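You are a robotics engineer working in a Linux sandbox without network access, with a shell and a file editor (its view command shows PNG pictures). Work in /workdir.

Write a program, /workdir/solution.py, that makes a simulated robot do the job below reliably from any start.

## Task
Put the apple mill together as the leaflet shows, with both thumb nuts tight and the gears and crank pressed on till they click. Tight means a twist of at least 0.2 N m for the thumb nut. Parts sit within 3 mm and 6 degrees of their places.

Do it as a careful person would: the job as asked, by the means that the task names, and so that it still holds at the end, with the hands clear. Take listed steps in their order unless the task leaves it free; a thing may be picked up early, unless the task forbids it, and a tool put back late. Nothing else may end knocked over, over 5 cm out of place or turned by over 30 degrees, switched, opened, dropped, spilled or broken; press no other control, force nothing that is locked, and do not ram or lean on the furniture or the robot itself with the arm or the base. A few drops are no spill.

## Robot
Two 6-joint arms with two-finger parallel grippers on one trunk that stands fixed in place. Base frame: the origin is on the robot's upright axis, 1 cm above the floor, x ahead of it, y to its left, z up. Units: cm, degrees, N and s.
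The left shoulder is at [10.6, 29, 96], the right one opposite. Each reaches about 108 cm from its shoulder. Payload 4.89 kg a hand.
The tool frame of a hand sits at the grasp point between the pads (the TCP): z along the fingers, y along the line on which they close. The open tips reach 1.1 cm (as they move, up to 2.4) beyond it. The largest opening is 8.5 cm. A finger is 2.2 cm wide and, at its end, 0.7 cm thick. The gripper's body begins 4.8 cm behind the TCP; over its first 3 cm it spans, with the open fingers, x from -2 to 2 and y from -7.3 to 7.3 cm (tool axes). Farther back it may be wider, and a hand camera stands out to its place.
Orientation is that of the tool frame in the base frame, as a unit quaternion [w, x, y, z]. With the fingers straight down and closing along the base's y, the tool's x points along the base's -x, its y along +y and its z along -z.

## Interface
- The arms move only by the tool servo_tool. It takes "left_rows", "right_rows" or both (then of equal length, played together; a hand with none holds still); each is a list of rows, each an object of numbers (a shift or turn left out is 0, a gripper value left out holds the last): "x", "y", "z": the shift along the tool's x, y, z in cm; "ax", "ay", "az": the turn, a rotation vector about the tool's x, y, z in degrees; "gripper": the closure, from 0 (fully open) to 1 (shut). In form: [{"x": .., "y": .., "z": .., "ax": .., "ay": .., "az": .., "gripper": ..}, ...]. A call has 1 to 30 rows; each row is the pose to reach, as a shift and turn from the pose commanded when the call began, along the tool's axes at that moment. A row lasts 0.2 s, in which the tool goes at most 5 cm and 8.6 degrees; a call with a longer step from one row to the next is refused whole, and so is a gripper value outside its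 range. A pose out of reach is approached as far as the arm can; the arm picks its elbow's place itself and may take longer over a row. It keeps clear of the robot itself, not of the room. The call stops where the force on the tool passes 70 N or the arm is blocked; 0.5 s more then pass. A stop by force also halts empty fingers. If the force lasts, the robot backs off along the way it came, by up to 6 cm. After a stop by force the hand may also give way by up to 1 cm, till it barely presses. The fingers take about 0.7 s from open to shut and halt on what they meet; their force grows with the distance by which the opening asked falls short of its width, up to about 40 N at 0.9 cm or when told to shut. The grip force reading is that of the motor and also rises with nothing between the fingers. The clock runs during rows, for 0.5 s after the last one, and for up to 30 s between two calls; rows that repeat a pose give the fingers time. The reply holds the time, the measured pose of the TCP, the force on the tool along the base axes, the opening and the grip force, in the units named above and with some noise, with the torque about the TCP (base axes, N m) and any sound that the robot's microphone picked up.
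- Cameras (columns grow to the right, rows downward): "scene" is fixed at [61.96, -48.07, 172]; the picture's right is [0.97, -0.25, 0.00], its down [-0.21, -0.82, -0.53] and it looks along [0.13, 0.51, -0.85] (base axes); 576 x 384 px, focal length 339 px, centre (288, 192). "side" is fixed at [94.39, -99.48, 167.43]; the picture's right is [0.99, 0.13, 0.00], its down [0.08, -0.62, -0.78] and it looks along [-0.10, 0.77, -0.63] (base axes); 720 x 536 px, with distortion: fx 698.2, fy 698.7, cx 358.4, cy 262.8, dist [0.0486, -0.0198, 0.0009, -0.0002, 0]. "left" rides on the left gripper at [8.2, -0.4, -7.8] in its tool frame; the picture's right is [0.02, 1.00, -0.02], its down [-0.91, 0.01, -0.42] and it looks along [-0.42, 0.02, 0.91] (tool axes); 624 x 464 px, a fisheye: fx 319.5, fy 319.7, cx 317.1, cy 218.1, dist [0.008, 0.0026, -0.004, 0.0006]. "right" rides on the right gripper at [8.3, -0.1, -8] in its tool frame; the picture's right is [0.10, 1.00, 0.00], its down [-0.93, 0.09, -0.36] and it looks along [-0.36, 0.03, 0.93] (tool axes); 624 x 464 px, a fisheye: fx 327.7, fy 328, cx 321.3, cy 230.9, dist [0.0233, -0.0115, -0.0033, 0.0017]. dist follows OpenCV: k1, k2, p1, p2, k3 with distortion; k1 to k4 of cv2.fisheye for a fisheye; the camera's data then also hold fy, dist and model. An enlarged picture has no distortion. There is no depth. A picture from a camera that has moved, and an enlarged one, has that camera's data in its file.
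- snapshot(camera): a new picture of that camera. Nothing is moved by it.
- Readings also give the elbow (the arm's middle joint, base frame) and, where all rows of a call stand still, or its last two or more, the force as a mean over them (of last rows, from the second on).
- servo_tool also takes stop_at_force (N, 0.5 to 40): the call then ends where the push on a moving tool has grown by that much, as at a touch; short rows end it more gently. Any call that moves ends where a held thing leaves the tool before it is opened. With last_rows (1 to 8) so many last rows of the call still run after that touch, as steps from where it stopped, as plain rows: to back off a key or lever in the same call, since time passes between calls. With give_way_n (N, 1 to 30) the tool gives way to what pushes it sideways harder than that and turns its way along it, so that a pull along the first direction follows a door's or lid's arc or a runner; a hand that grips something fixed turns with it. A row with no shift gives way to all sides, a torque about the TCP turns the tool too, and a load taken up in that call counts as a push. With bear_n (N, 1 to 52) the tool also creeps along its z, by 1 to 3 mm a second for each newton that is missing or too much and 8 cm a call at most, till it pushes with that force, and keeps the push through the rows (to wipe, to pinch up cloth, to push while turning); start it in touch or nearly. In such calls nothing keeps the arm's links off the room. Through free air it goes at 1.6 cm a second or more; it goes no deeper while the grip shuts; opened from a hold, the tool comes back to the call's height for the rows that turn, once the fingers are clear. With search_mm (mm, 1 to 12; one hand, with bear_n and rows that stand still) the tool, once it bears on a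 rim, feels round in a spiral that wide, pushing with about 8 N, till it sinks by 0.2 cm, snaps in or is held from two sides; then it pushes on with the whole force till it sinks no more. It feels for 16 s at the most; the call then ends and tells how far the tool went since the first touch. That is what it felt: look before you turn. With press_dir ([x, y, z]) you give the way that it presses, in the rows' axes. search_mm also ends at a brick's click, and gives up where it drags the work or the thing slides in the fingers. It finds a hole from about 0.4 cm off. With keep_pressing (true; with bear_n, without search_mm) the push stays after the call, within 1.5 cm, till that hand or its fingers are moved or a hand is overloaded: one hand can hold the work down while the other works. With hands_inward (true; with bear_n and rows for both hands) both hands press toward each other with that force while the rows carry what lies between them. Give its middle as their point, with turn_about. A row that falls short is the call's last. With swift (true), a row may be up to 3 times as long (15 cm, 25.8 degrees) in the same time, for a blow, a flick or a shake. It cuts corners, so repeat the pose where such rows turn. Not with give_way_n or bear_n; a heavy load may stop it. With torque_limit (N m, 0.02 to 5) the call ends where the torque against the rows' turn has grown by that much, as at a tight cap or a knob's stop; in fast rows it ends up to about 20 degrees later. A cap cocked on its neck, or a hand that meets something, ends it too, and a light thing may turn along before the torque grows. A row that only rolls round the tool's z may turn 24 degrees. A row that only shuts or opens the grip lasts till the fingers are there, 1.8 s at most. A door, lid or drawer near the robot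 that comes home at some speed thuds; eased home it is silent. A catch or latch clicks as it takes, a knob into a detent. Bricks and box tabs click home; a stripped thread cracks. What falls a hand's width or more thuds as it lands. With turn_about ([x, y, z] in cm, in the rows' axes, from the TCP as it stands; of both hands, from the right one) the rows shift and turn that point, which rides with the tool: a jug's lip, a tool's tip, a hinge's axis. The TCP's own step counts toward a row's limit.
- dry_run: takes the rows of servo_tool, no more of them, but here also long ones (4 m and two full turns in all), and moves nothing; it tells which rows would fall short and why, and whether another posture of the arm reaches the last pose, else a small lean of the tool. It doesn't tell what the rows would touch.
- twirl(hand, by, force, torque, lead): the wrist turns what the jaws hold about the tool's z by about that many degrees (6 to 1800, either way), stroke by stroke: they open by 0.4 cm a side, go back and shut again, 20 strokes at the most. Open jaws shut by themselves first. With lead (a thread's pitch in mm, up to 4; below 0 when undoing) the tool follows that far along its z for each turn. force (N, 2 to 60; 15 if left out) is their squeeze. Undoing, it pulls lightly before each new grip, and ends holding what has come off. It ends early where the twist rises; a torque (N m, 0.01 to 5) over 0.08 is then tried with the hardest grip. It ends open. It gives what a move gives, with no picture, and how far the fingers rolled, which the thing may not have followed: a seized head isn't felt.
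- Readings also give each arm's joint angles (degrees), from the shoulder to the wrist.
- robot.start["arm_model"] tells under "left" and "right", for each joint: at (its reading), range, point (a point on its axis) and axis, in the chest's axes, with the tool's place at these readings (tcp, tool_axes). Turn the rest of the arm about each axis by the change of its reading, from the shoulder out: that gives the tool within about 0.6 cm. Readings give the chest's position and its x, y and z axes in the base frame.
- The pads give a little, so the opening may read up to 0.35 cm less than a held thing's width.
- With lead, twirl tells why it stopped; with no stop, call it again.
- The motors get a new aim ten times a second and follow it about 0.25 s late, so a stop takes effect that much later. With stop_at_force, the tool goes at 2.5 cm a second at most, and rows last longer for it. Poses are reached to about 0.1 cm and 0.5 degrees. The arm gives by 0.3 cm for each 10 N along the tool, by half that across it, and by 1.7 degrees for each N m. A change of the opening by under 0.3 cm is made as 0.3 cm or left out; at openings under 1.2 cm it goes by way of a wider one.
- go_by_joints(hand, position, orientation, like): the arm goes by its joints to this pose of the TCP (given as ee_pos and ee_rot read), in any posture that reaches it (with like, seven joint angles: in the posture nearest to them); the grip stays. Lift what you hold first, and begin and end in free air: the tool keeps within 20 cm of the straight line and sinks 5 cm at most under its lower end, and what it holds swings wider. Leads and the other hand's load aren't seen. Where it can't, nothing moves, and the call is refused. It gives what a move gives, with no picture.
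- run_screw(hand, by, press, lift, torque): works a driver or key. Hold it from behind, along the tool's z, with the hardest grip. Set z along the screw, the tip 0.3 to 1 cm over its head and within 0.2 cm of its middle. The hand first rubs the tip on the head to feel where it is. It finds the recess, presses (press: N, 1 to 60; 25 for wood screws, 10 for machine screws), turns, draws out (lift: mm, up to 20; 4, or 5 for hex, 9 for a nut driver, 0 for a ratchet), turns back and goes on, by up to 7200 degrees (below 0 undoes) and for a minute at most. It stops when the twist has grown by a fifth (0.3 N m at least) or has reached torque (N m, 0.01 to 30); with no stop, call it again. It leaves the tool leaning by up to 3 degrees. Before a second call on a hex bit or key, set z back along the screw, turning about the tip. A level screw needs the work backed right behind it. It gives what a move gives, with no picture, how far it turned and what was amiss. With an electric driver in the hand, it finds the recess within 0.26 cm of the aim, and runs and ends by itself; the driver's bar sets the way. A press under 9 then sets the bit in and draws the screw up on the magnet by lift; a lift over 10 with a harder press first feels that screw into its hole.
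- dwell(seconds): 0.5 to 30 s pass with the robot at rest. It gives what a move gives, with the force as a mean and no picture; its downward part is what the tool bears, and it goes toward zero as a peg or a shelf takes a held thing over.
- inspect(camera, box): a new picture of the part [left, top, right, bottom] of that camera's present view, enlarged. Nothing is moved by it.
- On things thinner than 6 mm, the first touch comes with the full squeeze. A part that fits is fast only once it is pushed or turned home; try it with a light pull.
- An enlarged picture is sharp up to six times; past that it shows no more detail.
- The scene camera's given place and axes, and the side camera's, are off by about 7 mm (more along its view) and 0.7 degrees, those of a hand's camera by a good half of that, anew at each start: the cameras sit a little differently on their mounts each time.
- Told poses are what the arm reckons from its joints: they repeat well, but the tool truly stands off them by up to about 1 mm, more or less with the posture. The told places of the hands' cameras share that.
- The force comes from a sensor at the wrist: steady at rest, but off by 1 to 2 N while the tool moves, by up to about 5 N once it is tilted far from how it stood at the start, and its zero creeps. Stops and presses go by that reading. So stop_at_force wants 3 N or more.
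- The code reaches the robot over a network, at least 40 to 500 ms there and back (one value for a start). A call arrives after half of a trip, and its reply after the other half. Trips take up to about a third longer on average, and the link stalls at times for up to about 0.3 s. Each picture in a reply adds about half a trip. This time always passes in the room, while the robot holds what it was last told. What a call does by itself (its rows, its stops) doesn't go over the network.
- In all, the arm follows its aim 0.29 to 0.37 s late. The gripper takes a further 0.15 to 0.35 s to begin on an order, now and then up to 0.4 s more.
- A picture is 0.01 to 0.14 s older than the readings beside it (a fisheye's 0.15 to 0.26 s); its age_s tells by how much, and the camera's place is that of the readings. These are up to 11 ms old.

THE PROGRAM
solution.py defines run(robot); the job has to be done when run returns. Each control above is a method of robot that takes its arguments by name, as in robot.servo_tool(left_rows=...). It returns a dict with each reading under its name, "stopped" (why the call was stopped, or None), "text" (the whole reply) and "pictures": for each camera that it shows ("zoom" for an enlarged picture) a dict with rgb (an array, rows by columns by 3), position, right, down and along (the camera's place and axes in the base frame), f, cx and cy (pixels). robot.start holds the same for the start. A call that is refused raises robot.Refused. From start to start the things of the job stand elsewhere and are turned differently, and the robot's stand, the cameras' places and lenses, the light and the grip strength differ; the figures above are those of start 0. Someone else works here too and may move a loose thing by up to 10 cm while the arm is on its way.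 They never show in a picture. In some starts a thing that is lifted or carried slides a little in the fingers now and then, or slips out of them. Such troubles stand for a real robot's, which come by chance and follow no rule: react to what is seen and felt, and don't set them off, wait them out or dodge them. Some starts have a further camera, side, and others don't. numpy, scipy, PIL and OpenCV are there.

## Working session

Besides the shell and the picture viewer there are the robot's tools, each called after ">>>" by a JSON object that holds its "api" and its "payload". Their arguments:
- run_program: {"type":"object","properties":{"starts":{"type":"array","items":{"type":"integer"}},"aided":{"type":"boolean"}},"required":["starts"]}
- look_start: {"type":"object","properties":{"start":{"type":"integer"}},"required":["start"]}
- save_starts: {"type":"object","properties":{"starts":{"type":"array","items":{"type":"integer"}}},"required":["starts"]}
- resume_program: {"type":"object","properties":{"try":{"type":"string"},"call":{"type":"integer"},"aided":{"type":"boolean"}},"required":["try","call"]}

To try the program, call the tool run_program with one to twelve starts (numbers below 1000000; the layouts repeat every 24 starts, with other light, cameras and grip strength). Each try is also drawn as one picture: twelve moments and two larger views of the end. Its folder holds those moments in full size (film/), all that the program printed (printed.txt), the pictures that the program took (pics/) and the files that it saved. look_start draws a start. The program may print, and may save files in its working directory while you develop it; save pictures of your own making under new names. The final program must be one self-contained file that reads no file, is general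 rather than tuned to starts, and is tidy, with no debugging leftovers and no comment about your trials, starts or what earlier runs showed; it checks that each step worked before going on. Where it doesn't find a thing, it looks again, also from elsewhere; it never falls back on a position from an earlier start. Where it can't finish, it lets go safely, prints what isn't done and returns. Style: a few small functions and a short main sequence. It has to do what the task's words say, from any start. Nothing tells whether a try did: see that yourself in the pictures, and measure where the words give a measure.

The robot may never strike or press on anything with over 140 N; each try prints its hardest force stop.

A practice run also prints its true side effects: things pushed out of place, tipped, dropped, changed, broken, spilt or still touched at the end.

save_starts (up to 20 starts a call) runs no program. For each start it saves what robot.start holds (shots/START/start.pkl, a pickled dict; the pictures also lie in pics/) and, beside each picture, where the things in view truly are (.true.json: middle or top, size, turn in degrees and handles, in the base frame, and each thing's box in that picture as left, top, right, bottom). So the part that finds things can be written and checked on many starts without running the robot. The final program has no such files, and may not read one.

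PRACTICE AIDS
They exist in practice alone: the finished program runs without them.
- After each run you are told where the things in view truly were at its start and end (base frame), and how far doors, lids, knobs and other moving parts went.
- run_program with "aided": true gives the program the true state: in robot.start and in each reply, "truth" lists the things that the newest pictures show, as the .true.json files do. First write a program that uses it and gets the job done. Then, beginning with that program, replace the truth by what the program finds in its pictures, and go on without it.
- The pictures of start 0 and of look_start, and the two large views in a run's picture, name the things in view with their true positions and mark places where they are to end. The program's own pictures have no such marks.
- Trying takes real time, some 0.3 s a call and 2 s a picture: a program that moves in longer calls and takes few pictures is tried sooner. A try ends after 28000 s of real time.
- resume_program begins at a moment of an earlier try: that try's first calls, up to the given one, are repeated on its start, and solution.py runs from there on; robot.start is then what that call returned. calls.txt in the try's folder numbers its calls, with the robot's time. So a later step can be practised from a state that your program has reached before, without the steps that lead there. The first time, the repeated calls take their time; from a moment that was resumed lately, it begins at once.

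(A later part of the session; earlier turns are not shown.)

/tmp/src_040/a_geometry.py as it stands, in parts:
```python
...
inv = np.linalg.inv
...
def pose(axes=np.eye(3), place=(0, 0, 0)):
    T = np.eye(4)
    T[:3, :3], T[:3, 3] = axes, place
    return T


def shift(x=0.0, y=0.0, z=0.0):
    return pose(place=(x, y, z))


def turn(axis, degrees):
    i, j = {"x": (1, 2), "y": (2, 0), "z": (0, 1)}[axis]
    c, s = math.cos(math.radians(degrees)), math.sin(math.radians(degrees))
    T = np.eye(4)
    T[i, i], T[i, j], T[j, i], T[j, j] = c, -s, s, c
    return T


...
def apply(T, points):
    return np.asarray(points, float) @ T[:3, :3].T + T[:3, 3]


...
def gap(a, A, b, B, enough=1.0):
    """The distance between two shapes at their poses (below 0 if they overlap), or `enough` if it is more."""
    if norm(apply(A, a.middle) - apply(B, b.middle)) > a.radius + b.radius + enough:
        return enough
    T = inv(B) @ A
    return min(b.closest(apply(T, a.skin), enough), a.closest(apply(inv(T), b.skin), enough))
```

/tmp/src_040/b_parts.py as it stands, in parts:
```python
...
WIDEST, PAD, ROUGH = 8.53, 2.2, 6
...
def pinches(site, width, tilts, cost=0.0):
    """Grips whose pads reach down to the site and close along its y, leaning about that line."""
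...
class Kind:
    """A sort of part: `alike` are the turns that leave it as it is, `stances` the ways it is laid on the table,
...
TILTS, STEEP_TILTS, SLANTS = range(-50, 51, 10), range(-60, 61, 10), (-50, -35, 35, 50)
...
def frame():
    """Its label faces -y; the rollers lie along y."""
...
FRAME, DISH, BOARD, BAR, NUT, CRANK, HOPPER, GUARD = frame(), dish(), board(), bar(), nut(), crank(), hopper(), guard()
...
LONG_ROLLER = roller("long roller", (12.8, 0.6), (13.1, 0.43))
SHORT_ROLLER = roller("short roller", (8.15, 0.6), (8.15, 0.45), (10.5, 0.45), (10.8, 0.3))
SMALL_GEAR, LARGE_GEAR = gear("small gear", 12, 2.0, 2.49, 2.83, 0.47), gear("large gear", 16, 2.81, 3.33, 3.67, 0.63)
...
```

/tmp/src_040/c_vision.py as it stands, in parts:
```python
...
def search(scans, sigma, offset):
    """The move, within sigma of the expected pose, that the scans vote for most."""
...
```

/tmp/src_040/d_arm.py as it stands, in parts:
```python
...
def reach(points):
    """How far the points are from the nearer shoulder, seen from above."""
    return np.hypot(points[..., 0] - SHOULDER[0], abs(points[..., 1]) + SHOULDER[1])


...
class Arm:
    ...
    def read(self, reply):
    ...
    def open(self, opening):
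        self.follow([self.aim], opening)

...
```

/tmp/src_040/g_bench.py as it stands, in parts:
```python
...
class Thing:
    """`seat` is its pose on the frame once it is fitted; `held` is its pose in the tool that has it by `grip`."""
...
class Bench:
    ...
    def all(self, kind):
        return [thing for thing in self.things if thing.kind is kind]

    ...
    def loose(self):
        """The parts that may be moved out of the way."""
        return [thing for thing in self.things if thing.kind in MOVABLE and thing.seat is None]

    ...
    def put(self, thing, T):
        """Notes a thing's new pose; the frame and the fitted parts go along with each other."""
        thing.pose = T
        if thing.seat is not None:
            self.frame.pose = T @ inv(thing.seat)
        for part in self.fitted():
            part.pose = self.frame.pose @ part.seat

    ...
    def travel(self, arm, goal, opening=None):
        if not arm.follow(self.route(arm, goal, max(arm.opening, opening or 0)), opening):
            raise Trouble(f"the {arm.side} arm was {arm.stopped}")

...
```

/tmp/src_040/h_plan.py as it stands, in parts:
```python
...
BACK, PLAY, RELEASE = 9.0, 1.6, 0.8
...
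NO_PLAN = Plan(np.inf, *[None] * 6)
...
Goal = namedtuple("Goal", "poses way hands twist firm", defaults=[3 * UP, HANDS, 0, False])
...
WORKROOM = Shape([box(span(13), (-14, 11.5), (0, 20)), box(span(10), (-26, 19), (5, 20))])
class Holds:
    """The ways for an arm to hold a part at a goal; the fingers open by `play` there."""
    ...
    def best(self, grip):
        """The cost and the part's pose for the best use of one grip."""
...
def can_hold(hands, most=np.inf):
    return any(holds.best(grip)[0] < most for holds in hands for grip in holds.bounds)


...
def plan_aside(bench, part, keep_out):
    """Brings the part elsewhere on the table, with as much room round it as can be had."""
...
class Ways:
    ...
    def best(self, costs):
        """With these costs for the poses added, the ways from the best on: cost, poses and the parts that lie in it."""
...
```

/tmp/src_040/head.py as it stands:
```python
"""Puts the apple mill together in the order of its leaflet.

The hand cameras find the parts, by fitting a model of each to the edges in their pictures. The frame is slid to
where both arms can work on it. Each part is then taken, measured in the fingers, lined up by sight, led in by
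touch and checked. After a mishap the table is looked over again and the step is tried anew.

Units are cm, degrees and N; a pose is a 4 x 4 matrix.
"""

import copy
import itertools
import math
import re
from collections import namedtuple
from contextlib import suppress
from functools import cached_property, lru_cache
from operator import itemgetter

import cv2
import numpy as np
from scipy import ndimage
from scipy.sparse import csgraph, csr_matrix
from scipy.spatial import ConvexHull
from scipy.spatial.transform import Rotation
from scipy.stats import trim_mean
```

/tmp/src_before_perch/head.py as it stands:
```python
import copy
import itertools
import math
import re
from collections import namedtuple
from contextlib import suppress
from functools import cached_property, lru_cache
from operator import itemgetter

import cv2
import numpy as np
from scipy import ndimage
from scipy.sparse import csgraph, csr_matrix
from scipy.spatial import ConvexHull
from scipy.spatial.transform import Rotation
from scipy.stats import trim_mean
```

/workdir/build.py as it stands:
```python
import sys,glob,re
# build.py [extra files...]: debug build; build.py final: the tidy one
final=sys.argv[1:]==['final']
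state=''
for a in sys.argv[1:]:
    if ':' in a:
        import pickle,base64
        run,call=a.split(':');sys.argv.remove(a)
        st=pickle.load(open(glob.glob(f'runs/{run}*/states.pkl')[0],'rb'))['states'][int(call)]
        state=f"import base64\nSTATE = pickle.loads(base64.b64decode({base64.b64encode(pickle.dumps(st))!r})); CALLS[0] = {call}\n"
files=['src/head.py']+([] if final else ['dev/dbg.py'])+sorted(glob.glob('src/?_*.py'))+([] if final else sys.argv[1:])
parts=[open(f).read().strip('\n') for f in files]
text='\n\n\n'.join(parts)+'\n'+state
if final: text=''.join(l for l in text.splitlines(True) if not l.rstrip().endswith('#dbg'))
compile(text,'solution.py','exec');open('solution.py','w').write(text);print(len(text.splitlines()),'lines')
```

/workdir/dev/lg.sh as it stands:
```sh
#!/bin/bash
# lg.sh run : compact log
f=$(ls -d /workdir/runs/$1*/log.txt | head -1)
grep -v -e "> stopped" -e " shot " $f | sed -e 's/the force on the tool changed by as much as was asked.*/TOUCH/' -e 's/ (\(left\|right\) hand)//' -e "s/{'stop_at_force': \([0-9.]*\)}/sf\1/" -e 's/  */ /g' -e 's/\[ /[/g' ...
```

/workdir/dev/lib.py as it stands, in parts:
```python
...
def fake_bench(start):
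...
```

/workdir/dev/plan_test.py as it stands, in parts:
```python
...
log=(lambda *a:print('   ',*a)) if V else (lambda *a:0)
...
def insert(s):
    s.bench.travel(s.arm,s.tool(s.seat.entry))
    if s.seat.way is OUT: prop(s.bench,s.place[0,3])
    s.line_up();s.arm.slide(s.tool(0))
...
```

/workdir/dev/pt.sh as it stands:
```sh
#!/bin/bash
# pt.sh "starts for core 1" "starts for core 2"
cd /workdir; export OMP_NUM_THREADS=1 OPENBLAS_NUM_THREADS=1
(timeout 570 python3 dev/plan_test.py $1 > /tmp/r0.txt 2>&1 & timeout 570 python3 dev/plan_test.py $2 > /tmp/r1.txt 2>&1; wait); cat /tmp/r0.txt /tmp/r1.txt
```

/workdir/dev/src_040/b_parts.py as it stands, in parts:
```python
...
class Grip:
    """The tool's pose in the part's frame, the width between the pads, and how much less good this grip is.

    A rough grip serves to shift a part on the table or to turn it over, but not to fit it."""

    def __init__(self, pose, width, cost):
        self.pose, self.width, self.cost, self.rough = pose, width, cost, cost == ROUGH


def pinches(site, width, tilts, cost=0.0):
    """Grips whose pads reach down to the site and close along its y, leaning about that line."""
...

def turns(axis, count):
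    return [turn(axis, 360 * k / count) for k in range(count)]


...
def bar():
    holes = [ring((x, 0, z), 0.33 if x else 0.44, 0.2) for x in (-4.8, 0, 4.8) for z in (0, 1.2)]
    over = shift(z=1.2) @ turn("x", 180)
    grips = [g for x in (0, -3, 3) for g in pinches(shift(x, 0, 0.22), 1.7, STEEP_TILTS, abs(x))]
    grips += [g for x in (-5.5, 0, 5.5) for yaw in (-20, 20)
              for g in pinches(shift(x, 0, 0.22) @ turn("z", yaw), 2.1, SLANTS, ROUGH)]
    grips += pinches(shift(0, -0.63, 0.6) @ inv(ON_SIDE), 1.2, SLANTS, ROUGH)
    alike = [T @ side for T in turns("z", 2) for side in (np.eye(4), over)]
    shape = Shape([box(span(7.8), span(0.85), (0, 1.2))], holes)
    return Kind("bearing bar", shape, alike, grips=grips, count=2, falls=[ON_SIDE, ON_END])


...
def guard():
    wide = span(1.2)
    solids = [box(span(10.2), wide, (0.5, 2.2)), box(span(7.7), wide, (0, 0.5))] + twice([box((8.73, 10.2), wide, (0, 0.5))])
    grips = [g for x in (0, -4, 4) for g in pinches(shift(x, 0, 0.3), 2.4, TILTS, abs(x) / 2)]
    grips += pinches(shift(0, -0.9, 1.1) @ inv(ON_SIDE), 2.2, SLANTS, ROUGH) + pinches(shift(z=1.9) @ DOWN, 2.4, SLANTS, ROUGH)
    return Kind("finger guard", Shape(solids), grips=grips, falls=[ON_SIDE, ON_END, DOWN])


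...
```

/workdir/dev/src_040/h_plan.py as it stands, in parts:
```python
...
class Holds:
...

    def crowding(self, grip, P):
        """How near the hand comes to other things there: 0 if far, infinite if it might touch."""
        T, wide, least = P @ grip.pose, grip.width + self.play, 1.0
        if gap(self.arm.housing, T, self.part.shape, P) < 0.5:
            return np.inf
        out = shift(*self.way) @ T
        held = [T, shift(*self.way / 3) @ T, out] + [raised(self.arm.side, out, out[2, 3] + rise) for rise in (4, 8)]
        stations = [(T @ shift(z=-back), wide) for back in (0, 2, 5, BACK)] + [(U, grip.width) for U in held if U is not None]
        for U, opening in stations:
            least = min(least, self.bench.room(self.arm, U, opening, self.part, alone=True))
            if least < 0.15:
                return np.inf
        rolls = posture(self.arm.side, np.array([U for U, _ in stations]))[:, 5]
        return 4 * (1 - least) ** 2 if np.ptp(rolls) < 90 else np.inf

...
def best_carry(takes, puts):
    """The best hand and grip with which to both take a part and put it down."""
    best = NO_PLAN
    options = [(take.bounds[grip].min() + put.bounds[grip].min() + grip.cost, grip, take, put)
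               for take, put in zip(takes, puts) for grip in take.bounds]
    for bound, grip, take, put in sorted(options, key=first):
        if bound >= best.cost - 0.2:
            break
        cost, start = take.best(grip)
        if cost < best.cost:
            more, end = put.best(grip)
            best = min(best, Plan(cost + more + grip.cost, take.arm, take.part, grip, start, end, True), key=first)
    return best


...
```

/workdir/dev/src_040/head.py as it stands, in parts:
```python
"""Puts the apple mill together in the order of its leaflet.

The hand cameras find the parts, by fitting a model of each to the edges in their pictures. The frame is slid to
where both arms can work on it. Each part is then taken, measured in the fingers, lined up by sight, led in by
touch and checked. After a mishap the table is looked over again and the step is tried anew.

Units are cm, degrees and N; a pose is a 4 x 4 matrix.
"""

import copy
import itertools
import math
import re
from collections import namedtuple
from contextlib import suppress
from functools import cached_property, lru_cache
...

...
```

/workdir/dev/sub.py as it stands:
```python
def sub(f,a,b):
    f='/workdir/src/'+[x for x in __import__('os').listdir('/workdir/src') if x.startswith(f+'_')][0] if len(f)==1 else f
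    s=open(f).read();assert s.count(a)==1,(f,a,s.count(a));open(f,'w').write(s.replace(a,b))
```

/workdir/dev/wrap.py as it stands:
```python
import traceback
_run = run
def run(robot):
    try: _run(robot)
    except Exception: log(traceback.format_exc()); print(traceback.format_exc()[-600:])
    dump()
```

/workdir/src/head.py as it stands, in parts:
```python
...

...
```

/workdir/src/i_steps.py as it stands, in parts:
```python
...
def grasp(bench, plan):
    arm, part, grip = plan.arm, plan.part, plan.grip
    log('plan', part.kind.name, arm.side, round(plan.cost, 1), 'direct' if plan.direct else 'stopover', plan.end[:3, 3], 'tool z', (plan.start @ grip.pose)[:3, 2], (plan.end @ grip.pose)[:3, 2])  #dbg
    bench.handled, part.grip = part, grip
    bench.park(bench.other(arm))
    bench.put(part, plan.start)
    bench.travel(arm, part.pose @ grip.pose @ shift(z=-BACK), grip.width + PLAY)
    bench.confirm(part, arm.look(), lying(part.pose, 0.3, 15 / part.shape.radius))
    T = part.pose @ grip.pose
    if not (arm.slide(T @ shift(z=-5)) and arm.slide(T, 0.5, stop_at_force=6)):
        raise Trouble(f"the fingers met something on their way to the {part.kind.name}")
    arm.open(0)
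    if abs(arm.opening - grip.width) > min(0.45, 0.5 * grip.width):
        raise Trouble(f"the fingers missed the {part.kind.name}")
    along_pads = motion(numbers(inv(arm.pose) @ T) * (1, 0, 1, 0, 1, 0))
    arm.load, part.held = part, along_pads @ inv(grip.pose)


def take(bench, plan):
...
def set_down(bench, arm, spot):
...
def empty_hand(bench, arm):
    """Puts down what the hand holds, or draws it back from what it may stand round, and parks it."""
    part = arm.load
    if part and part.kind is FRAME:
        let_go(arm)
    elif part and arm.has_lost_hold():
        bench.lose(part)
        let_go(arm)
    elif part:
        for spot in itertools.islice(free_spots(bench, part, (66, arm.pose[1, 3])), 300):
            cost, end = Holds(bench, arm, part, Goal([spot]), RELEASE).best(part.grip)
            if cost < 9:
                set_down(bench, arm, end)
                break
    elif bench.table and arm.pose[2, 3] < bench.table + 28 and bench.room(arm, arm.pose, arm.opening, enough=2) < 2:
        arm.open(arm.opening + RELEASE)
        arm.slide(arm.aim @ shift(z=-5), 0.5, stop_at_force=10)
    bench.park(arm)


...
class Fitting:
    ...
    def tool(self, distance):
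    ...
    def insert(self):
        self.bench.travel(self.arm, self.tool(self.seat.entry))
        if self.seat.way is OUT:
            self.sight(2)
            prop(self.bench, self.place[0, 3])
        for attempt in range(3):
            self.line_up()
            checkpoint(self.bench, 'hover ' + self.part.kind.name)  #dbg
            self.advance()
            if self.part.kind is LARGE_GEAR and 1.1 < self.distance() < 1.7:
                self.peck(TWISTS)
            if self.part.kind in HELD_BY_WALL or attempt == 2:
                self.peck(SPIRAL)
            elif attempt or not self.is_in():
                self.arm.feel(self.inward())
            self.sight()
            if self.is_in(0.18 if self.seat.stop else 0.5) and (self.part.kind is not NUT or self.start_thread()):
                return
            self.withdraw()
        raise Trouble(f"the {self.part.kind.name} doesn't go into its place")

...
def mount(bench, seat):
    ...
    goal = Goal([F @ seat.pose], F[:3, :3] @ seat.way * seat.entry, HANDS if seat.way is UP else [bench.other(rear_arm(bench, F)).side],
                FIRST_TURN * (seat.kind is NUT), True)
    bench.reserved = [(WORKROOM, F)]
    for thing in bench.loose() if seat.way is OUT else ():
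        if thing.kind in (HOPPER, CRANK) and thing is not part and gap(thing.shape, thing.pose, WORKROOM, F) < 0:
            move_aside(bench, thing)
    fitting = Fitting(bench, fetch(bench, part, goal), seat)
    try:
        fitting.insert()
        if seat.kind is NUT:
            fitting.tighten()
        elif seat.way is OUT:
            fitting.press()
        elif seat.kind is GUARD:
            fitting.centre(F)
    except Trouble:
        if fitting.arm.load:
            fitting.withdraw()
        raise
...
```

```bash
cd /workdir; cat > dev/reachmap.py <<'EOF'
exec(open('/workdir/dev/lib.py').read())
b=fake_bench(3);b.things=[];b.table=73.2
for k in (BAR,NUT,SMALL_GEAR,LARGE_GEAR,GUARD,HOPPER,CRANK,LONG_ROLLER,FRAME,DISH,BOARD):
    if sys.argv[1:] and k.name.split()[-1] not in sys.argv: continue
    for st in k.stances[:1]+k.stances[2:]:
        out=[]
        for yaw in range(0,360 if k is CRANK else 180,15):
            for r in range(116,80,-1):
                T=turn('z',yaw)@st;m=apply(T,k.shape.middle);t=Thing(k,shift(6+r-m[0],-42-m[1],b.table)@T)
                if can_hold([Holds(b,b.arms[1],t,Goal([t.pose]))],9): break
            out.append(r)
        print(k.name,out)
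for k in (BAR,GUARD,LONG_ROLLER,SHORT_ROLLER,FRAME,CRANK,NUT,DISH,BOARD) if not sys.argv[1:] else ():
    print(k.name,sorted([round(float(reach(apply(t.pose,t.shape.middle)))) for s in range(18) for t in fake_bench(s).all(k)])[-8:])
EOF
python3 dev/reachmap.py
```

```text
bearing bar [111, 109, 111, 109, 106, 101, 97, 100, 104, 108, 109, 109]
thumb nut [107, 107, 107, 107, 107, 107, 107, 107, 107, 107, 107, 107]
small gear [107, 106, 107, 106, 107, 106, 107, 106, 107, 106, 107, 106]
large gear [107, 107, 107, 107, 107, 107, 107, 107, 107, 107, 107, 107]
finger guard [109, 110, 108, 105, 101, 94, 90, 94, 99, 104, 107, 108]
hopper [109, 110, 110, 109, 108, 106, 104, 105, 107, 109, 110, 110]
crank [107, 106, 105, 104, 105, 108, 109, 109, 108, 106, 103, 105, 105, 107, 107, 107, 105, 103, 103, 103, 105, 107, 108, 108]
crank [107, 107, 106, 105, 106, 108, 109, 109, 107, 104, 106, 107, 107, 108, 109, 109, 106, 103, 100, 102, 105, 107, 108, 108]
long roller [107, 107, 107, 108, 109, 109, 109, 109, 109, 108, 108, 107]
frame [102, 104, 105, 105, 104, 101, 97, 101, 104, 105, 105, 104]
pulp dish [107, 108, 108, 107, 109, 109, 108, 109, 109, 108, 107, 107]
scraper board [109, 109, 109, 107, 105, 107, 107, 107, 105, 106, 108, 109]
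bearing bar [89, 89, 91, 91, 92, 98, 99, 101]
finger guard [83, 83, 85, 89, 89, 89, 90, 92]
long roller [85, 86, 87, 88, 89, 90, 91, 91]
short roller [84, 86, 86, 86, 86, 91, 92, 97]
frame [84, 85, 86, 87, 87, 90, 90, 91]
crank [71, 72, 72, 72, 75, 75, 92, 104]
thumb nut [75, 75, 75, 78, 86, 89, 95, 101]
pulp dish [71, 71, 72, 76, 77, 78, 79, 99]
scraper board [70, 75, 75, 80, 84, 84, 84, 86]
```

```bash
cd /workdir && python3 - <<'EOF'
exec(open('dev/sub.py').read())
sub('b', '''    A rough grip serves to shift a part on the table or to turn it over, but not to fit it."""

    def __init__(self, pose, width, cost):
        self.pose, self.width, self.cost, self.rough = pose, width, cost, cost == ROUGH
''', '''    A rough grip serves to shift a part on the table or to turn it over, but not to fit it.
    The pads meet the part at the opening `mouth`, and move it by `slew` as they shut."""

    def __init__(self, pose, width, cost):
        self.pose, self.width, self.cost, self.rough = pose, width, cost, cost >= ROUGH
        self.mouth, self.slew = width, np.eye(4)
''')
sub('b', '''def turns(axis, count):
''', '''def skew_pinches(sites, width, height):
    """Leaning grips for a long part that lies far off and across the arm; they turn it into line with the pads."""
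    for site, yaw in itertools.product(sites, (-40, -20, 20, 40)):
        cos, sin = abs(turn("z", yaw)[:2, 0])
        for grip in pinches(site @ turn("z", yaw), width, SLANTS, ROUGH + (yaw / 20) ** 2):
            grip.mouth, grip.slew = (width + 1.3 * height * sin) / cos, site @ turn("z", yaw) @ inv(site)
            yield grip


def turns(axis, count):
''')
sub('b', '''    grips += [g for x in (-5.5, 0, 5.5) for yaw in (-20, 20)
              for g in pinches(shift(x, 0, 0.22) @ turn("z", yaw), 2.1, SLANTS, ROUGH)]
''', '''    grips += skew_pinches([shift(x, 0, 0.22) for x in (0, -4, 4)], 1.7, 1.2)
''')
sub('b', '''    return Kind("finger guard",''', '''    grips += skew_pinches([shift(x, 0, 0.3) for x in (0, -4, 4)], 2.4, 2.2)
    return Kind("finger guard",''')
sub('h', 'grip.width + self.play, 1.0', 'grip.mouth + self.play, 1.0')
sub('h', '''        if gap(self.arm.housing, T, self.part.shape, P) < 0.5:
''', '''        if gap(self.arm.housing, T, self.part.shape, P) < 0.5 or self.is_overhung(P):
''')
sub('h', '''    def crowding(self, grip, P):
''', '''    def is_overhung(self, P):
        return any(gap(self.part.shape, shift(z=6) @ P, thing.shape, thing.pose) < 0.2
                   for thing in self.bench.loose() if thing.kind is HOPPER and thing is not self.part)

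    def crowding(self, grip, P):
''')
sub('i', 'shift(z=-BACK), grip.width + PLAY)', 'shift(z=-BACK), grip.mouth + PLAY)')
sub('i', 'along_pads @ inv(grip.pose)', 'along_pads @ inv(grip.pose) @ grip.slew')
sub('i', '''        self.bench.travel(self.arm, self.tool(self.seat.entry))
''', '')
sub('i', '''    try:
        fitting.insert()
''', '''    bench.travel(fitting.arm, fitting.tool(seat.entry))
    try:
        fitting.insert()
''')
s=open('/workdir/dev/plan_test.py').read()
s=s.replace("    s.bench.travel(s.arm,s.tool(s.seat.entry))\n","")
open('/workdir/dev/plan_test.py','w').write(s)
EOF
python3 dev/reachmap.py bar guard; dev/pt.sh "-d 244 406 460 12 4" "-d -m 405 477 491 498" | cut -c1-220; cat dev/drop2.py | head -30
```

```text
bearing bar [110, 109, 110, 108, 108, 105, 102, 104, 105, 107, 109, 109]
finger guard [110, 110, 110, 108, 108, 105, 102, 104, 105, 107, 109, 109]
244 [87. 22.] -74 -> [78. 25.] -36 disL0 geaR0 nutL0 fraL0 disL0 rolR1 rolL4 boaL1 boaL1 barR24> barL2 barL3 nutL1 nutL1 geaR5 geaR6 craR13> craR6 hopL1 guaL0 ok 26 s
406 [88. 14.] -83 -> [76. 17.] -147 disL0 fraL0 disL0 rolL1 rolR4 boaL1 boaL1 barL3 barR23> barR3 hopL1 nutL9> nutL1 nutL1 geaR12> geaL5 geaL6 craR20> craL6 hopL1 guaL0 ok 32 s
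460 [77. 25.] 10 -> [77. 27.] 10 disL0 rolL0 rolL4 boaL1 boaL1 barL2 barR31> barL3 nutL1 nutL1 hopL1 geaR5 geaR6 craL17> craR6 hopL1 guaL0 ok 28 s
12 [84. 10.] -81 -> [76. 19.] -38 disL0 fraL0 disL0 rolL0 rolL3 boaL1 boaL1 barR19> barL2 barR9> barL2 nutL1 nutL1 hopL1 geaR8 geaR6 craR17> craR6 hopL1 guaL21> FAIL there is no free way for the left arm 38 s
4 [84. 19.] -75 -> [73. 22.] -27 disL0 nutL0 fraL0 disL0 rolL2 rolL4 boaL1 boaL1 barR3 barR23> FAIL there is no free way for the right arm 19 s
405 [72. -5.] 173 -> [71. -9.] 173 disL0 rolL0 rolL4 boaR1 boaL1 hopR1 barR2 barR3 nutR9> nutL1 nutR1 geaL5 craR0 geaR13> geaL6 craR20> craL8 hopR1 guaL0 ok 24 s
477 [73. -5.] 97 -> [ 68. -11.] -171 geaL0 fraR0 disL0 rolL0 rolL4 boaL1 boaL1 hopR1 barR2 barR2 nutL1 nutR1 geaL5 geaL6 craR13> craL6 hopR1 guaL0 ok 15 s
491 [80.  0.] -105 -> [72.  2.] -151 fraL0 disL0 rolL2 rolL4 boaL1 boaL1 barR3 barR3 nutR1 nutR1 craR0 geaR13> geaL5 hopR1 geaL6 craR14> craL6 hopR1 guaL0 ok 23 s
498 [80. 11.] -72 -> [74. 10.] -37 craL0 nutL0 fraL0 disL0 rolL0 rolL3 boaL1 boaL1 barR2 barR22> barL2 FAIL there is no free way for the right arm 22 s
import traceback
def run(robot):
    try:
        b = Bench(robot); r = np.random.default_rng(int(abs(robot.start['left_ee_pos'][0] * 100) + abs(robot.start['right_ee_pos'][1] * 1000)))
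        persist(b, stand_frame)
        K = int(r.choice([0, 1, 3, 3, 5])); log('K', K)
        for seat in itertools.islice(seats(b), K): persist(b, mount, seat)
        sites, drops, mid = [], [], lambda t: apply(t.pose, t.shape.middle)
        parts = [t for t in b.things if t.kind in PARTS and t.seat is None]
        for n in r.permutation(len(parts)):
            part = parts[n]
            if len(drops) >= 6 or any(norm((mid(part) - s)[:2]) < 9 + part.shape.radius for s in sites): continue
            try:
                takes = both_hands(b, part, Goal([part.pose])); plan = best_carry(takes, takes); arm = plan.arm
                if plan is NO_PLAN: continue
                held = inv(plan.grip.pose); goal = None
                for _ in range(60):
                    others = [t for t in b.things if t is not part and t.seat is None and t.kind not in (LEAFLET, CRATE) and t.kind.name != 'ghost']
                    w = np.array([(3 if t is b.frame else 1) * t.shape.radius / (8 + norm(mid(t) - mid(part))) for t in others]); t = others[r.choice(len(w), p=w / w.sum())]
                    at = mid(t) + r.uniform(-.6, .6, 3) * t.shape.radius
                    if any(norm((at - s)[:2]) < 11 for s in sites) or not on_table(b.tabletop, at[None], 12): continue
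                    P = shift(*at[:2]) @ turn('z', r.normal() * 20) @ shift(*-mid(part)[:2]) @ plan.start
                    goal = next((T for h in range(8, 26) for T in [shift(z=h) @ P @ plan.grip.pose] if strain(arm.side, T) < 3 and b.room(arm, T, 8, part, held, 3, alone=True) > 2), None)
                    if goal is not None: break
                if goal is None: continue
                take(b, plan); b.travel(arm, goal)
                log('DROP', part.kind.name, 'on', t.kind.name, mid(part)); drops.append((part.kind.name, part.pose)); sites.append(mid(part))
                arm.load = None
                arm.follow([arm.aim] * 5, min(WIDEST, plan.grip.width + 1.5)); arm.slide(arm.aim @ shift(z=-4))
                b.things.remove(part)
```

```bash
cd /workdir && python3 - <<'EOF'
exec(open('dev/sub.py').read())
sub('b', '''    The pads meet the part at the opening `mouth`, and move it by `slew` as they shut."""
''', '''    The pads meet the part at the opening `mouth`; `shut` is the grip that they have once they are shut."""
''')
sub('b', 'self.mouth, self.slew = width, np.eye(4)', 'self.mouth, self.shut = width, self')
sub('b', '''    for site, yaw in itertools.product(sites, (-40, -20, 20, 40)):
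        cos, sin = abs(turn("z", yaw)[:2, 0])
        for grip in pinches(site @ turn("z", yaw), width, SLANTS, ROUGH + (yaw / 20) ** 2):
            grip.mouth, grip.slew = (width + 1.3 * height * sin) / cos, site @ turn("z", yaw) @ inv(site)
            yield grip
''', '''    square = [grip for site in sites for grip in pinches(site, width, SLANTS, ROUGH)]
    yield from square
    for yaw in (-40, -20, 20, 40):
        cos, sin = abs(turn("z", yaw)[:2, 0])
        skew = [grip for site in sites for grip in pinches(site @ turn("z", yaw), width, SLANTS, ROUGH + (yaw / 20) ** 2)]
        for grip, shut in zip(skew, square):
            grip.mouth, grip.shut = (width + 1.3 * height * sin) / cos, shut
            yield grip
''')
sub('h', 'or self.is_overhung(P):', 'or self.is_hemmed_in(grip, P):')
sub('h', '''    def is_overhung(self, P):
        return any(gap(self.part.shape, shift(z=6) @ P, thing.shape, thing.pose) < 0.2
                   for thing in self.bench.loose() if thing.kind is HOPPER and thing is not self.part)
''', '''    def is_hemmed_in(self, grip, P):
        """Whether the part lies under the loose hopper's rim, or would be turned against something by the grip."""
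        others = [thing for thing in self.bench.things if thing is not self.part]
        passes = [(shift(z=6) @ P, thing) for thing in others if thing.kind is HOPPER and thing.seat is None]
        passes += [(P @ grip.pose @ inv(grip.shut.pose), thing) for thing in others if grip.shut is not grip]
        return any(gap(self.part.shape, T, thing.shape, thing.pose) < 0.2 for T, thing in passes)
''')
sub('h', 'put.bounds[grip].min()', 'put.bounds[grip.shut].min()')
sub('h', 'more, end = put.best(grip)', 'more, end = put.best(grip.shut)')
sub('i', 'along_pads @ inv(grip.pose) @ grip.slew', 'along_pads @ inv(grip.shut.pose)')
sub('i', '.best(part.grip)', '.best(part.grip.shut)')
EOF
grep -n "^def gap" -A14 src/a_geometry.py; dev/pt.sh "-d 244 406 460 12 4" "-d -m 405 477 491 498" | cut -c1-220
```

```text
204:def gap(a, A, b, B, enough=1.0):
205-    """The distance between two shapes at their poses (below 0 if they overlap), or `enough` if it is more."""
206-    if norm(apply(A, a.middle) - apply(B, b.middle)) > a.radius + b.radius + enough:
207-        return enough
208-    T = inv(B) @ A
209-    return min(b.closest(apply(T, a.skin), enough), a.closest(apply(inv(T), b.skin), enough))
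244 [87. 22.] -74 -> [78. 25.] -36 disL0 geaR0 nutL0 fraL0 disL0 rolR1 rolL4 boaL1 boaL1 barR24> barL2 barL3 nutL1 nutL1 geaR5 geaR6 craR13> craR6 hopL1 guaL0 ok 30 s
406 [88. 14.] -83 -> [76. 17.] -147 disL0 fraL0 disL0 rolL1 rolR4 boaL1 boaL1 barL3 barR23> barL3 hopL1 nutL9> nutL1 nutL1 geaR12> geaL5 geaL6 craR20> craL6 hopL1 guaL0 ok 36 s
460 [77. 25.] 10 -> [77. 27.] 10 disL0 rolL0 rolL4 boaL1 boaL1 barL2 barR31> barL2 nutL1 nutL1 hopL1 geaR5 geaR6 craL17> craR6 hopL1 guaL0 ok 30 s
12 [84. 10.] -81 -> [76. 19.] -38 disL0 fraL0 disL0 rolL0 rolL3 boaL1 boaL1 barR19> barL2 barR9> barL2 nutL1 nutL1 hopL1 geaR8 geaR6 craR17> craR6 guaL0 hopL1 guaL0 ok 36 s
4 [84. 19.] -75 -> [74. 23.] -28 disL0 nutL0 fraL0 disL0 rolL2 rolL4 boaL1 boaL1 barR3 barR40> barR11> barL3 nutL1 nutL1 geaR5 geaR6 craR17> craR6 hopL1 guaL0 ok 40 s
405 [72. -5.] 173 -> [71. -9.] 173 disL0 rolL0 rolL4 boaR1 boaL1 hopR1 barR2 barR3 nutR9> nutL1 nutR1 geaL5 craR0 geaR13> geaL6 craR20> craL8 hopR1 guaL0 ok 28 s
477 [73. -5.] 97 -> [ 68. -11.] -171 geaL0 fraR0 disL0 rolL0 rolL4 boaL1 boaL1 hopR1 barR2 barR2 nutL1 nutR1 geaL5 geaL6 craR13> craL6 hopR1 guaL0 ok 17 s
491 [80.  0.] -105 -> [72.  2.] -151 fraL0 disL0 rolL2 rolL4 boaL1 boaL1 barR3 barR3 nutR1 nutR1 craR0 geaR13> geaL5 hopR1 geaL6 craR14> craL6 hopR1 guaL0 ok 24 s
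498 [80. 11.] -72 -> [76. 12.] -38 craL0 nutL0 fraL0 disL0 rolL0 rolL3 boaL1 boaL1 barR2 barR22> barL2 nutR1 nutL1 geaR5 hopR1 geaR6 craL17> craR6 hopR1 guaL2 ok 35 s
```

```bash
cd /workdir && python3 - <<'EOF'
exec(open('dev/sub.py').read())
sub('b', 'for x in (0, -4, 4)], 1.7, 1.2)', 'for x in (0, -5.5, 5.5)], 1.7, 1.2)')
sub('h', '''        others = [thing for thing in self.bench.things if thing is not self.part]
''', '''        others = [thing for thing in self.bench.things if thing is not self.part and self.part.kind is not FRAME]
''')
EOF
cat dev/notwirl.py; cat > dev/skew.py <<'EOF'
_stand_frame = stand_frame; DONE = []
def stand_frame(bench):
    for kind, n, cost in ((BAR, 0, 10), (GUARD, 0, 10), (BAR, 1, 7), (GUARD, 0, 7), (BAR, 1, 10)):
        if (kind, n, cost) in DONE: continue
        DONE.append((kind, n, cost)); part = bench.all(kind)[n]; old = {g: g.cost for g in kind.grips}
        for g in kind.grips: g.cost = 0 if g.cost == cost and g.shut is not g else 60
        plan = plan_aside(bench, part, [(WORKROOM, bench.frame.pose)])
        for g in kind.grips: g.cost = old[g]
        if plan is NO_PLAN: continue
        log('SKEW', kind.name, plan.grip.cost, plan.grip.mouth, plan.grip.shut.pose[:3, 3])
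        take(bench, plan); set_down(bench, plan.arm, plan.end)
    _stand_frame(bench)
_bars = hopper_bars_guard
def hopper_bars_guard(bench):
    log('BARS', _bars(bench))
    if 'off' in DONE: return _bars(bench)
    if bench.all(HOPPER)[0].seat is None: return False
    DONE.append('off'); return True
EOF
python3 build.py dev/notwirl.py dev/skew.py dev/wrap.py; dev/pt.sh "-d 15 4" "-d 244 1" | cut -c1-220
```

```text
def _quick(self):
    self.place = self.place @ turn("z", -FIRST_TURN) @ shift(z=0.55)
Fitting.tighten = _quick
2172 lines
15 [83.  6.] -83 -> [71.  8.] 7 nutL0 fraL0 disL0 rolL0 rolL4 boaL1 boaL1 barR2 barR2 hopR1 nutR10> nutR1 nutL1 geaR6 geaR6 craR24> craR17> craR6 hopR1 guaL0 ok 26 s
4 [84. 19.] -75 -> [74. 23.] -28 disL0 nutL0 fraL0 disL0 rolL2 rolL4 boaL1 boaL1 barR3 hopL1 barR12> barL2 nutL1 nutL1 geaR5 geaR6 craR17> craR6 hopL1 guaL0 ok 25 s
244 [87. 22.] -74 -> [78. 25.] -36 disL0 geaR0 nutL0 fraL0 disL0 rolR1 rolL4 boaL1 boaL1 barR24> barL2 barL3 nutL1 nutL1 geaR5 geaR6 craR13> craR6 hopL1 guaL0 ok 32 s
1 [ 94. -18.] -14 -> [75. -8.] -16 craL0 hopR3 disR2 boaL0 boaR3 nutL1 fraR0 geaR6 fraR0 disR9> disL0 rolR0 rolR3 boaL1 boaR1 barR2 barR2 nutR1 nutL9> nutL1 geaR5 geaR6 craL28> craR21> craR7 hopR1 guaL0 ok 56 s
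```

>>> {"api": "run_program", "payload": {"starts": [36,39,40], "aided": true}}

```text
start 36: the program ran to its end; ended at 1203 s after 547 calls; force stops 0; side effects: none; picture: runs/042_start36/film.png
truly, at the start (base frame, cm): mill frame middle [82.3, 10.1, 81.0], turned -81.0 degrees; pulp dish middle [73.0, 30.3, 76.1], turned -75.0 degrees; long roller middle [90.2, 47.0, 77.8], turned 110.0 degrees; short roller middle [92.3, 38.1, 77.8], turned 110.0 degrees; scraper board middle [64.9, 39.6, 78.2], turned -92.0 degrees; bearing bar middle [74.5, -39.3, 74.4], turned -100.0 degrees; scraper board middle [62.3, 45.0, 78.2], turned -81.0 degrees; bearing bar middle [98.4, -39.9, 74.4], turned -98.0 degrees; hopper middle [93.4, -12.0, 78.1], turned 9.0 degrees; finger guard middle [94.0, 30.0, 74.9], turned 6.0 degrees; large gear middle [85.3, -32.7, 75.2], turned 90.0 degrees; small gear middle [99.9, 7.1, 75.2], turned -77.0 degrees; crank middle [74.3, -23.4, 75.0], turned 24.0 degrees; thumb nut middle [63.8, 1.4, 74.8], turned 54.0 degrees; thumb nut middle [75.6, -6.1, 74.8], turned 70.0 degrees; roller rest middle [90.2, 42.3, 75.9], turned 110.0 degrees
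truly, at the end (base frame, cm): mill frame middle [75.6, 20.5, 81.0], turned -35.0 degrees; pulp dish middle [76.3, 21.4, 77.5], turned -35.0 degrees; long roller middle [77.8, 18.5, 85.3], turned -35.0 degrees; short roller middle [73.6, 22.6, 85.3], turned -35.0 degrees; scraper board middle [81.8, 17.7, 86.2], turned -35.0 degrees; bearing bar middle [80.4, 27.2, 86.6], turned 145.0 degrees; scraper board middle [70.9, 25.3, 86.2], turned -35.0 degrees; bearing bar middle [72.2, 15.6, 86.6], turned 145.0 degrees; hopper middle [76.3, 21.6, 92.6], turned -35.0 degrees; finger guard middle [76.4, 21.6, 96.6], turned -35.0 degrees; large gear middle [73.2, 12.0, 85.3], turned -35.0 degrees; small gear middle [68.4, 15.2, 85.3], turned 145.0 degrees; crank middle [70.7, 8.5, 82.3], turned -35.0 degrees; thumb nut middle [80.4, 27.3, 88.9], turned -81.0 degrees; thumb nut middle [72.2, 15.7, 88.9], turned -72.0 degrees
Mishap: the fingers missed the bearing bar.
The mill is put together.

start 39: the program ran to its end; ended at 1291 s after 576 calls; force stops 0; side effects: none; picture: runs/042_start39/film.png
truly, at the start (base frame, cm): mill frame middle [81.5, 6.0, 82.0], turned -83.0 degrees; pulp dish middle [65.6, 24.7, 77.1], turned 11.0 degrees; long roller middle [88.7, 33.6, 78.9], turned 1.0 degrees; short roller middle [79.6, 34.6, 78.9], turned 1.0 degrees; scraper board middle [68.0, 33.9, 79.2], turned -69.0 degrees; bearing bar middle [81.8, -37.4, 75.5], turned 98.0 degrees; scraper board middle [63.0, 42.2, 79.2], turned -100.0 degrees; bearing bar middle [87.7, -42.3, 75.5], turned -93.0 degrees; hopper middle [95.4, -11.7, 79.1], turned 17.0 degrees; finger guard middle [90.6, 53.4, 76.0], turned -145.0 degrees; large gear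 middle [74.6, -27.5, 76.3], turned 121.0 degrees; small gear middle [102.4, -40.7, 76.3], turned -95.0 degrees; crank middle [68.3, -14.5, 76.1], turned 173.0 degrees; thumb nut middle [97.5, 0.3, 75.9], turned 169.0 degrees; thumb nut middle [64.6, -3.0, 75.9], turned 21.0 degrees; roller rest middle [84.2, 35.2, 77.0], turned 1.0 degrees
truly, at the end (base frame, cm): mill frame middle [71.1, 6.2, 82.0], turned 7.0 degrees; pulp dish middle [71.0, 7.5, 78.5], turned 7.0 degrees; long roller middle [74.0, 6.2, 86.3], turned 7.0 degrees; short roller middle [68.2, 6.6, 86.3], turned 7.0 degrees; scraper board middle [64.4, 6.7, 87.2], turned 7.0 degrees; bearing bar middle [71.8, 0.4, 87.6], turned -173.0 degrees; scraper board middle [77.6, 8.2, 87.2], turned 7.0 degrees; bearing bar middle [70.1, 14.5, 87.6], turned -173.0 degrees; hopper middle [70.9, 7.5, 93.6], turned 6.0 degrees; finger guard middle [70.9, 7.5, 97.7], turned 6.0 degrees; large gear middle [75.0, -1.7, 86.3], turned 7.0 degrees; small gear middle [69.3, -2.3, 86.3], turned -173.0 degrees; crank middle [75.5, -6.0, 83.3], turned 7.0 degrees; thumb nut middle [71.8, 0.4, 89.9], turned 160.0 degrees; thumb nut middle [70.1, 14.5, 89.9], turned -86.0 degrees
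Mishap: the fingers missed the bearing bar.
Mishap: the fingers missed the bearing bar.
The mill is put together.

start 40: the program ran to its end; ended at 1550 s after 641 calls; force stops 0; side effects: none; picture: runs/042_start40/film.png
truly, at the start (base frame, cm): mill frame middle [83.8, -2.4, 81.9], turned -6.0 degrees; pulp dish middle [63.1, 2.5, 77.0], turned -55.0 degrees; long roller middle [78.7, -30.9, 78.8], turned -90.0 degrees; short roller middle [79.8, -21.9, 78.8], turned -90.0 degrees; scraper board middle [66.5, 27.9, 79.1], turned -108.0 degrees; bearing bar middle [91.9, -37.6, 75.4], turned 20.0 degrees; scraper board middle [68.9, 34.2, 79.1], turned -92.0 degrees; bearing bar middle [62.5, -45.3, 75.4], turned 164.0 degrees; hopper middle [95.1, 22.7, 79.0], turned 87.0 degrees; finger guard middle [73.3, 42.1, 75.9], turned -178.0 degrees; large gear middle [58.5, -31.7, 76.2], turned 10.0 degrees; small gear middle [78.4, 22.7, 76.2], turned -98.0 degrees; crank middle [77.6, -41.5, 76.0], turned 152.0 degrees; thumb nut middle [63.6, -21.0, 75.8], turned -120.0 degrees; thumb nut middle [55.3, -18.0, 75.8], turned 163.0 degrees; roller rest middle [80.4, -26.6, 76.9], turned -90.0 degrees
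truly, at the end (base frame, cm): mill frame middle [66.6, -0.4, 81.9], turned -7.0 degrees; pulp dish middle [66.8, 0.8, 78.4], turned -7.0 degrees; long roller middle [69.5, -1.1, 86.3], turned -7.0 degrees; short roller middle [63.9, 0.6, 86.3], turned -7.0 degrees; scraper board middle [73.3, 0.1, 87.1], turned 173.0 degrees; bearing bar middle [66.0, -6.3, 87.6], turned -7.0 degrees; scraper board middle [60.2, 1.7, 87.1], turned 173.0 degrees; bearing bar middle [67.5, 7.9, 87.6], turned 173.0 degrees; hopper middle [66.8, 0.9, 93.5], turned -8.0 degrees; finger guard middle [66.8, 0.8, 97.6], turned -8.0 degrees; large gear middle [68.5, -8.9, 86.3], turned -7.0 degrees; small gear middle [62.8, -8.4, 86.3], turned 173.0 degrees; crank middle [68.0, -13.3, 83.3], turned -7.0 degrees; thumb nut middle [66.0, -6.2, 89.9], turned 114.0 degrees; thumb nut middle [67.6, 7.9, 89.9], turned 54.0 degrees
Mishap: the fingers missed the bearing bar.
Mishap: the bearing bar slipped out of the fingers.
Mishap: the fingers missed the bearing bar.
Mishap: the scraper board slipped out of the fingers.
The mill is put together.
```

```bash
cd /workdir && for r in 36 39 40; do echo == $r; dev/lg.sh 042_start$r 400 | sed -E 's/ err \[[^]]*\]//; s/ at \[[^]]*\]//' | python3 -c "
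import sys,re
L=sys.stdin.read().split('\n')
for i,l in enumerate(L):
    if 'BARS' in l: print(l)
    if 'SKEW' in l:
        out=[]
        for x in L[i+2:i+22]:
            if 'SKEW' in x or 'way to' in x: break
            m=re.search(r' w ([\d.]+)',x)
            out.append('w'+m[1] if m else x.strip().split(' ',1)[1][:70].replace('bearing bar','').replace('finger guard',''))
            if 'TROUBLE' in x: break
        print(l[:70],' '.join(out[2:]))
"; done
```

```text
== 36
 147 SKEW bearing bar 10.0 3.5281878165014304 [.77 . 2.88] fit  .8 153 [-.01 . 0 -.02 -.01 .07] w5.11 w5.11 w1.89 w1.78 w1.78 w1.78 fit  .17 91 [.01 .01 . -.05 0 .23] fit  .2 92 [-.21 .02 .11 -.06 -1.02 .12] w1.78 w1.78 w2.48 w2.48 fit  .26 123 [-.24 .18 . 0 0 -.45] fit  .89 158 [-.25 .2 .01 -.03 -.04 -14.82]
 211 SKEW finger guard 2.0 2.4 [-3.8 . 2.9] fit  .86 93 [. -.09 .04 . . -.29] w3.99 w3.99 w2.42 w2.42 w2.42 fit  .84 73 [0 -.04 -.07 .21 -.02 .25] fit  .85 65 [-.2 -.04 -.12 .19 -.28 .2] w2.42 w2.42 w3.18 w3.18 fit  .9 91 [-.01 -.07 .03 . . .04]
 245 SKEW bearing bar 7.0 2.376895778664326 [.77 . 2.88] fit  .93 155 [.07 .05 0 -.01 0 -.07] w3.99 w3.99 w1.68 w1.68 w1.68 fit  .85 86 [.04 .03 -.05 -.09 -.11 -.3] fit  .87 80 [.04 .03 -.1 -.09 -.13 -.31] w1.68 w1.68 w2.45 w2.45 fit  .9 123 [.01 .02 -.01 0 0 -.19]
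 270 SKEW finger guard 7.0 3.5949815239435274 [.75 . 2.94] fit  .87 166 [.08 .03 .01 .01 -.01 .12] w5.21 w5.21 w2.42 w2.42 w2.42 fit  .79 67 [.03 .05 .01 -.26 .09 -.08] fit  .9 62 [.15 .05 . -.28 1.29 -.05] w2.42 w2.42 w3.18 w3.18 fit  .82 118 [-.02 .03 .03 0 0 .15]
 294 SKEW bearing bar 10.0 3.5281878165014304 [.77 . 2.88] fit  .78 172 [. -.02 -.01 .02 -.02 -.12] w5.14 w5.14 w.0 TROUBLE the fingers missed the 
 1232 BARS False
 1276 BARS False
 1331 BARS False
 1366 BARS False
== 39
 143 SKEW bearing bar 10.0 3.5281878165014304 [.77 . 2.88] fit  .83 152 [. .04 -.01 .02 0 -.04] w5.11 w5.11 w.0 TROUBLE the fingers missed the 
 243 SKEW finger guard 10.0 5.53280243956449 [4.75 . 2.94] w7.1 w7.1 w2.42 w2.42 w2.42 w2.42 fit  .9 88 [-.01 .04 .02 -.24 .12 -.18] fit  .94 82 [.06 .04 .02 -.25 .51 -.17] w2.42 w2.42 w3.15 w3.15 fit  .92 115 [-.1 -.01 .02 0 0 -.41]
 280 SKEW bearing bar 7.0 2.376895778664326 [.77 . 2.88] fit  .87 158 [. .04 .01 0 0 .01] w3.95 w3.95 w1.71 w1.71 w1.71 w1.71 fit  .8 88 [-.09 0 .01 .01 .05 .64] fit  .79 88 [-.1 0 .02 .01 -.06 .65] w1.71 w1.71 w2.45 w2.45 fit  .85 122 [-.15 .04 .02 0 . .44]
 316 SKEW finger guard 7.0 3.5949815239435274 [.75 . 2.94] fit  .94 161 [0 -.01 .03 -.02 .01 -.07] w5.14 w5.14 w2.42 w2.42 w2.42 fit  .75 68 [0 .03 .01 -.18 .08 -.54] fit  .87 62 [.21 .03 -.03 -.15 .79 -.57] w2.42 w2.42 w3.15 w3.15 fit  .93 115 [.07 .03 .02 0 0 -.23]
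 349 SKEW bearing bar 10.0 3.5281878165014304 [.77 . 2.88] fit  .84 150 [-.05 .02 0 -.01 0 -.02] w5.14 w5.14 w.0 TROUBLE the fingers missed the 
 1277 BARS False
 1320 BARS False
 1371 BARS False
 1408 BARS False
== 40
 147 SKEW bearing bar 10.0 3.5281878165014304 [.77 . 2.88] fit  .87 149 [.03 .04 . -.02 0 -.09] w5.12 w5.12 w.0 TROUBLE the fingers missed the 
 246 SKEW finger guard 10.0 5.53280243956449 [.75 . 2.94] w7.1 w7.1 w2.4 w2.4 w2.4 w2.4 fit  .63 65 [. . -.05 -.03 -.18 -.16] fit  .79 60 [0 .02 -.12 -.08 -2.17 .06] SLID [0 .01 -.29 -.07 -.69 .06] w2.4 w2.4 w3.17 w3.17 fit  .46 116 [.02 -.07 .01 . .01 -.23]
 283 SKEW bearing bar 7.0 2.376895778664326 [.77 . 2.88] fit  .96 158 [.1 -.03 .01 0 . .07] w3.9 w3.9 w1.79 w.0 TROUBLE the  slipped out of the fingers
 427 SKEW finger guard 7.0 3.5949815239435274 [.75 . 2.94] w5.25 w5.25 w2.4 w2.4 w2.4 fit  .85 66 [.02 .01 -.03 -.03 -.08 -.38] fit  .88 58 [.02 .02 .01 -.09 -.42 -.27] w2.4 w2.4 w3.17 w3.17 fit  .92 118 [-.06 .04 .02 0 -.01 -.16]
 466 SKEW bearing bar 10.0 3.5281878165014304 [-4.73 . 2.88] fit  .89 97 [.02 .05 0 -.01 . .03] w5.09 w5.09 w.0 TROUBLE the fingers missed the 
 1522 BARS False
 1564 BARS False
 1620 BARS False
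 1662 BARS False
```

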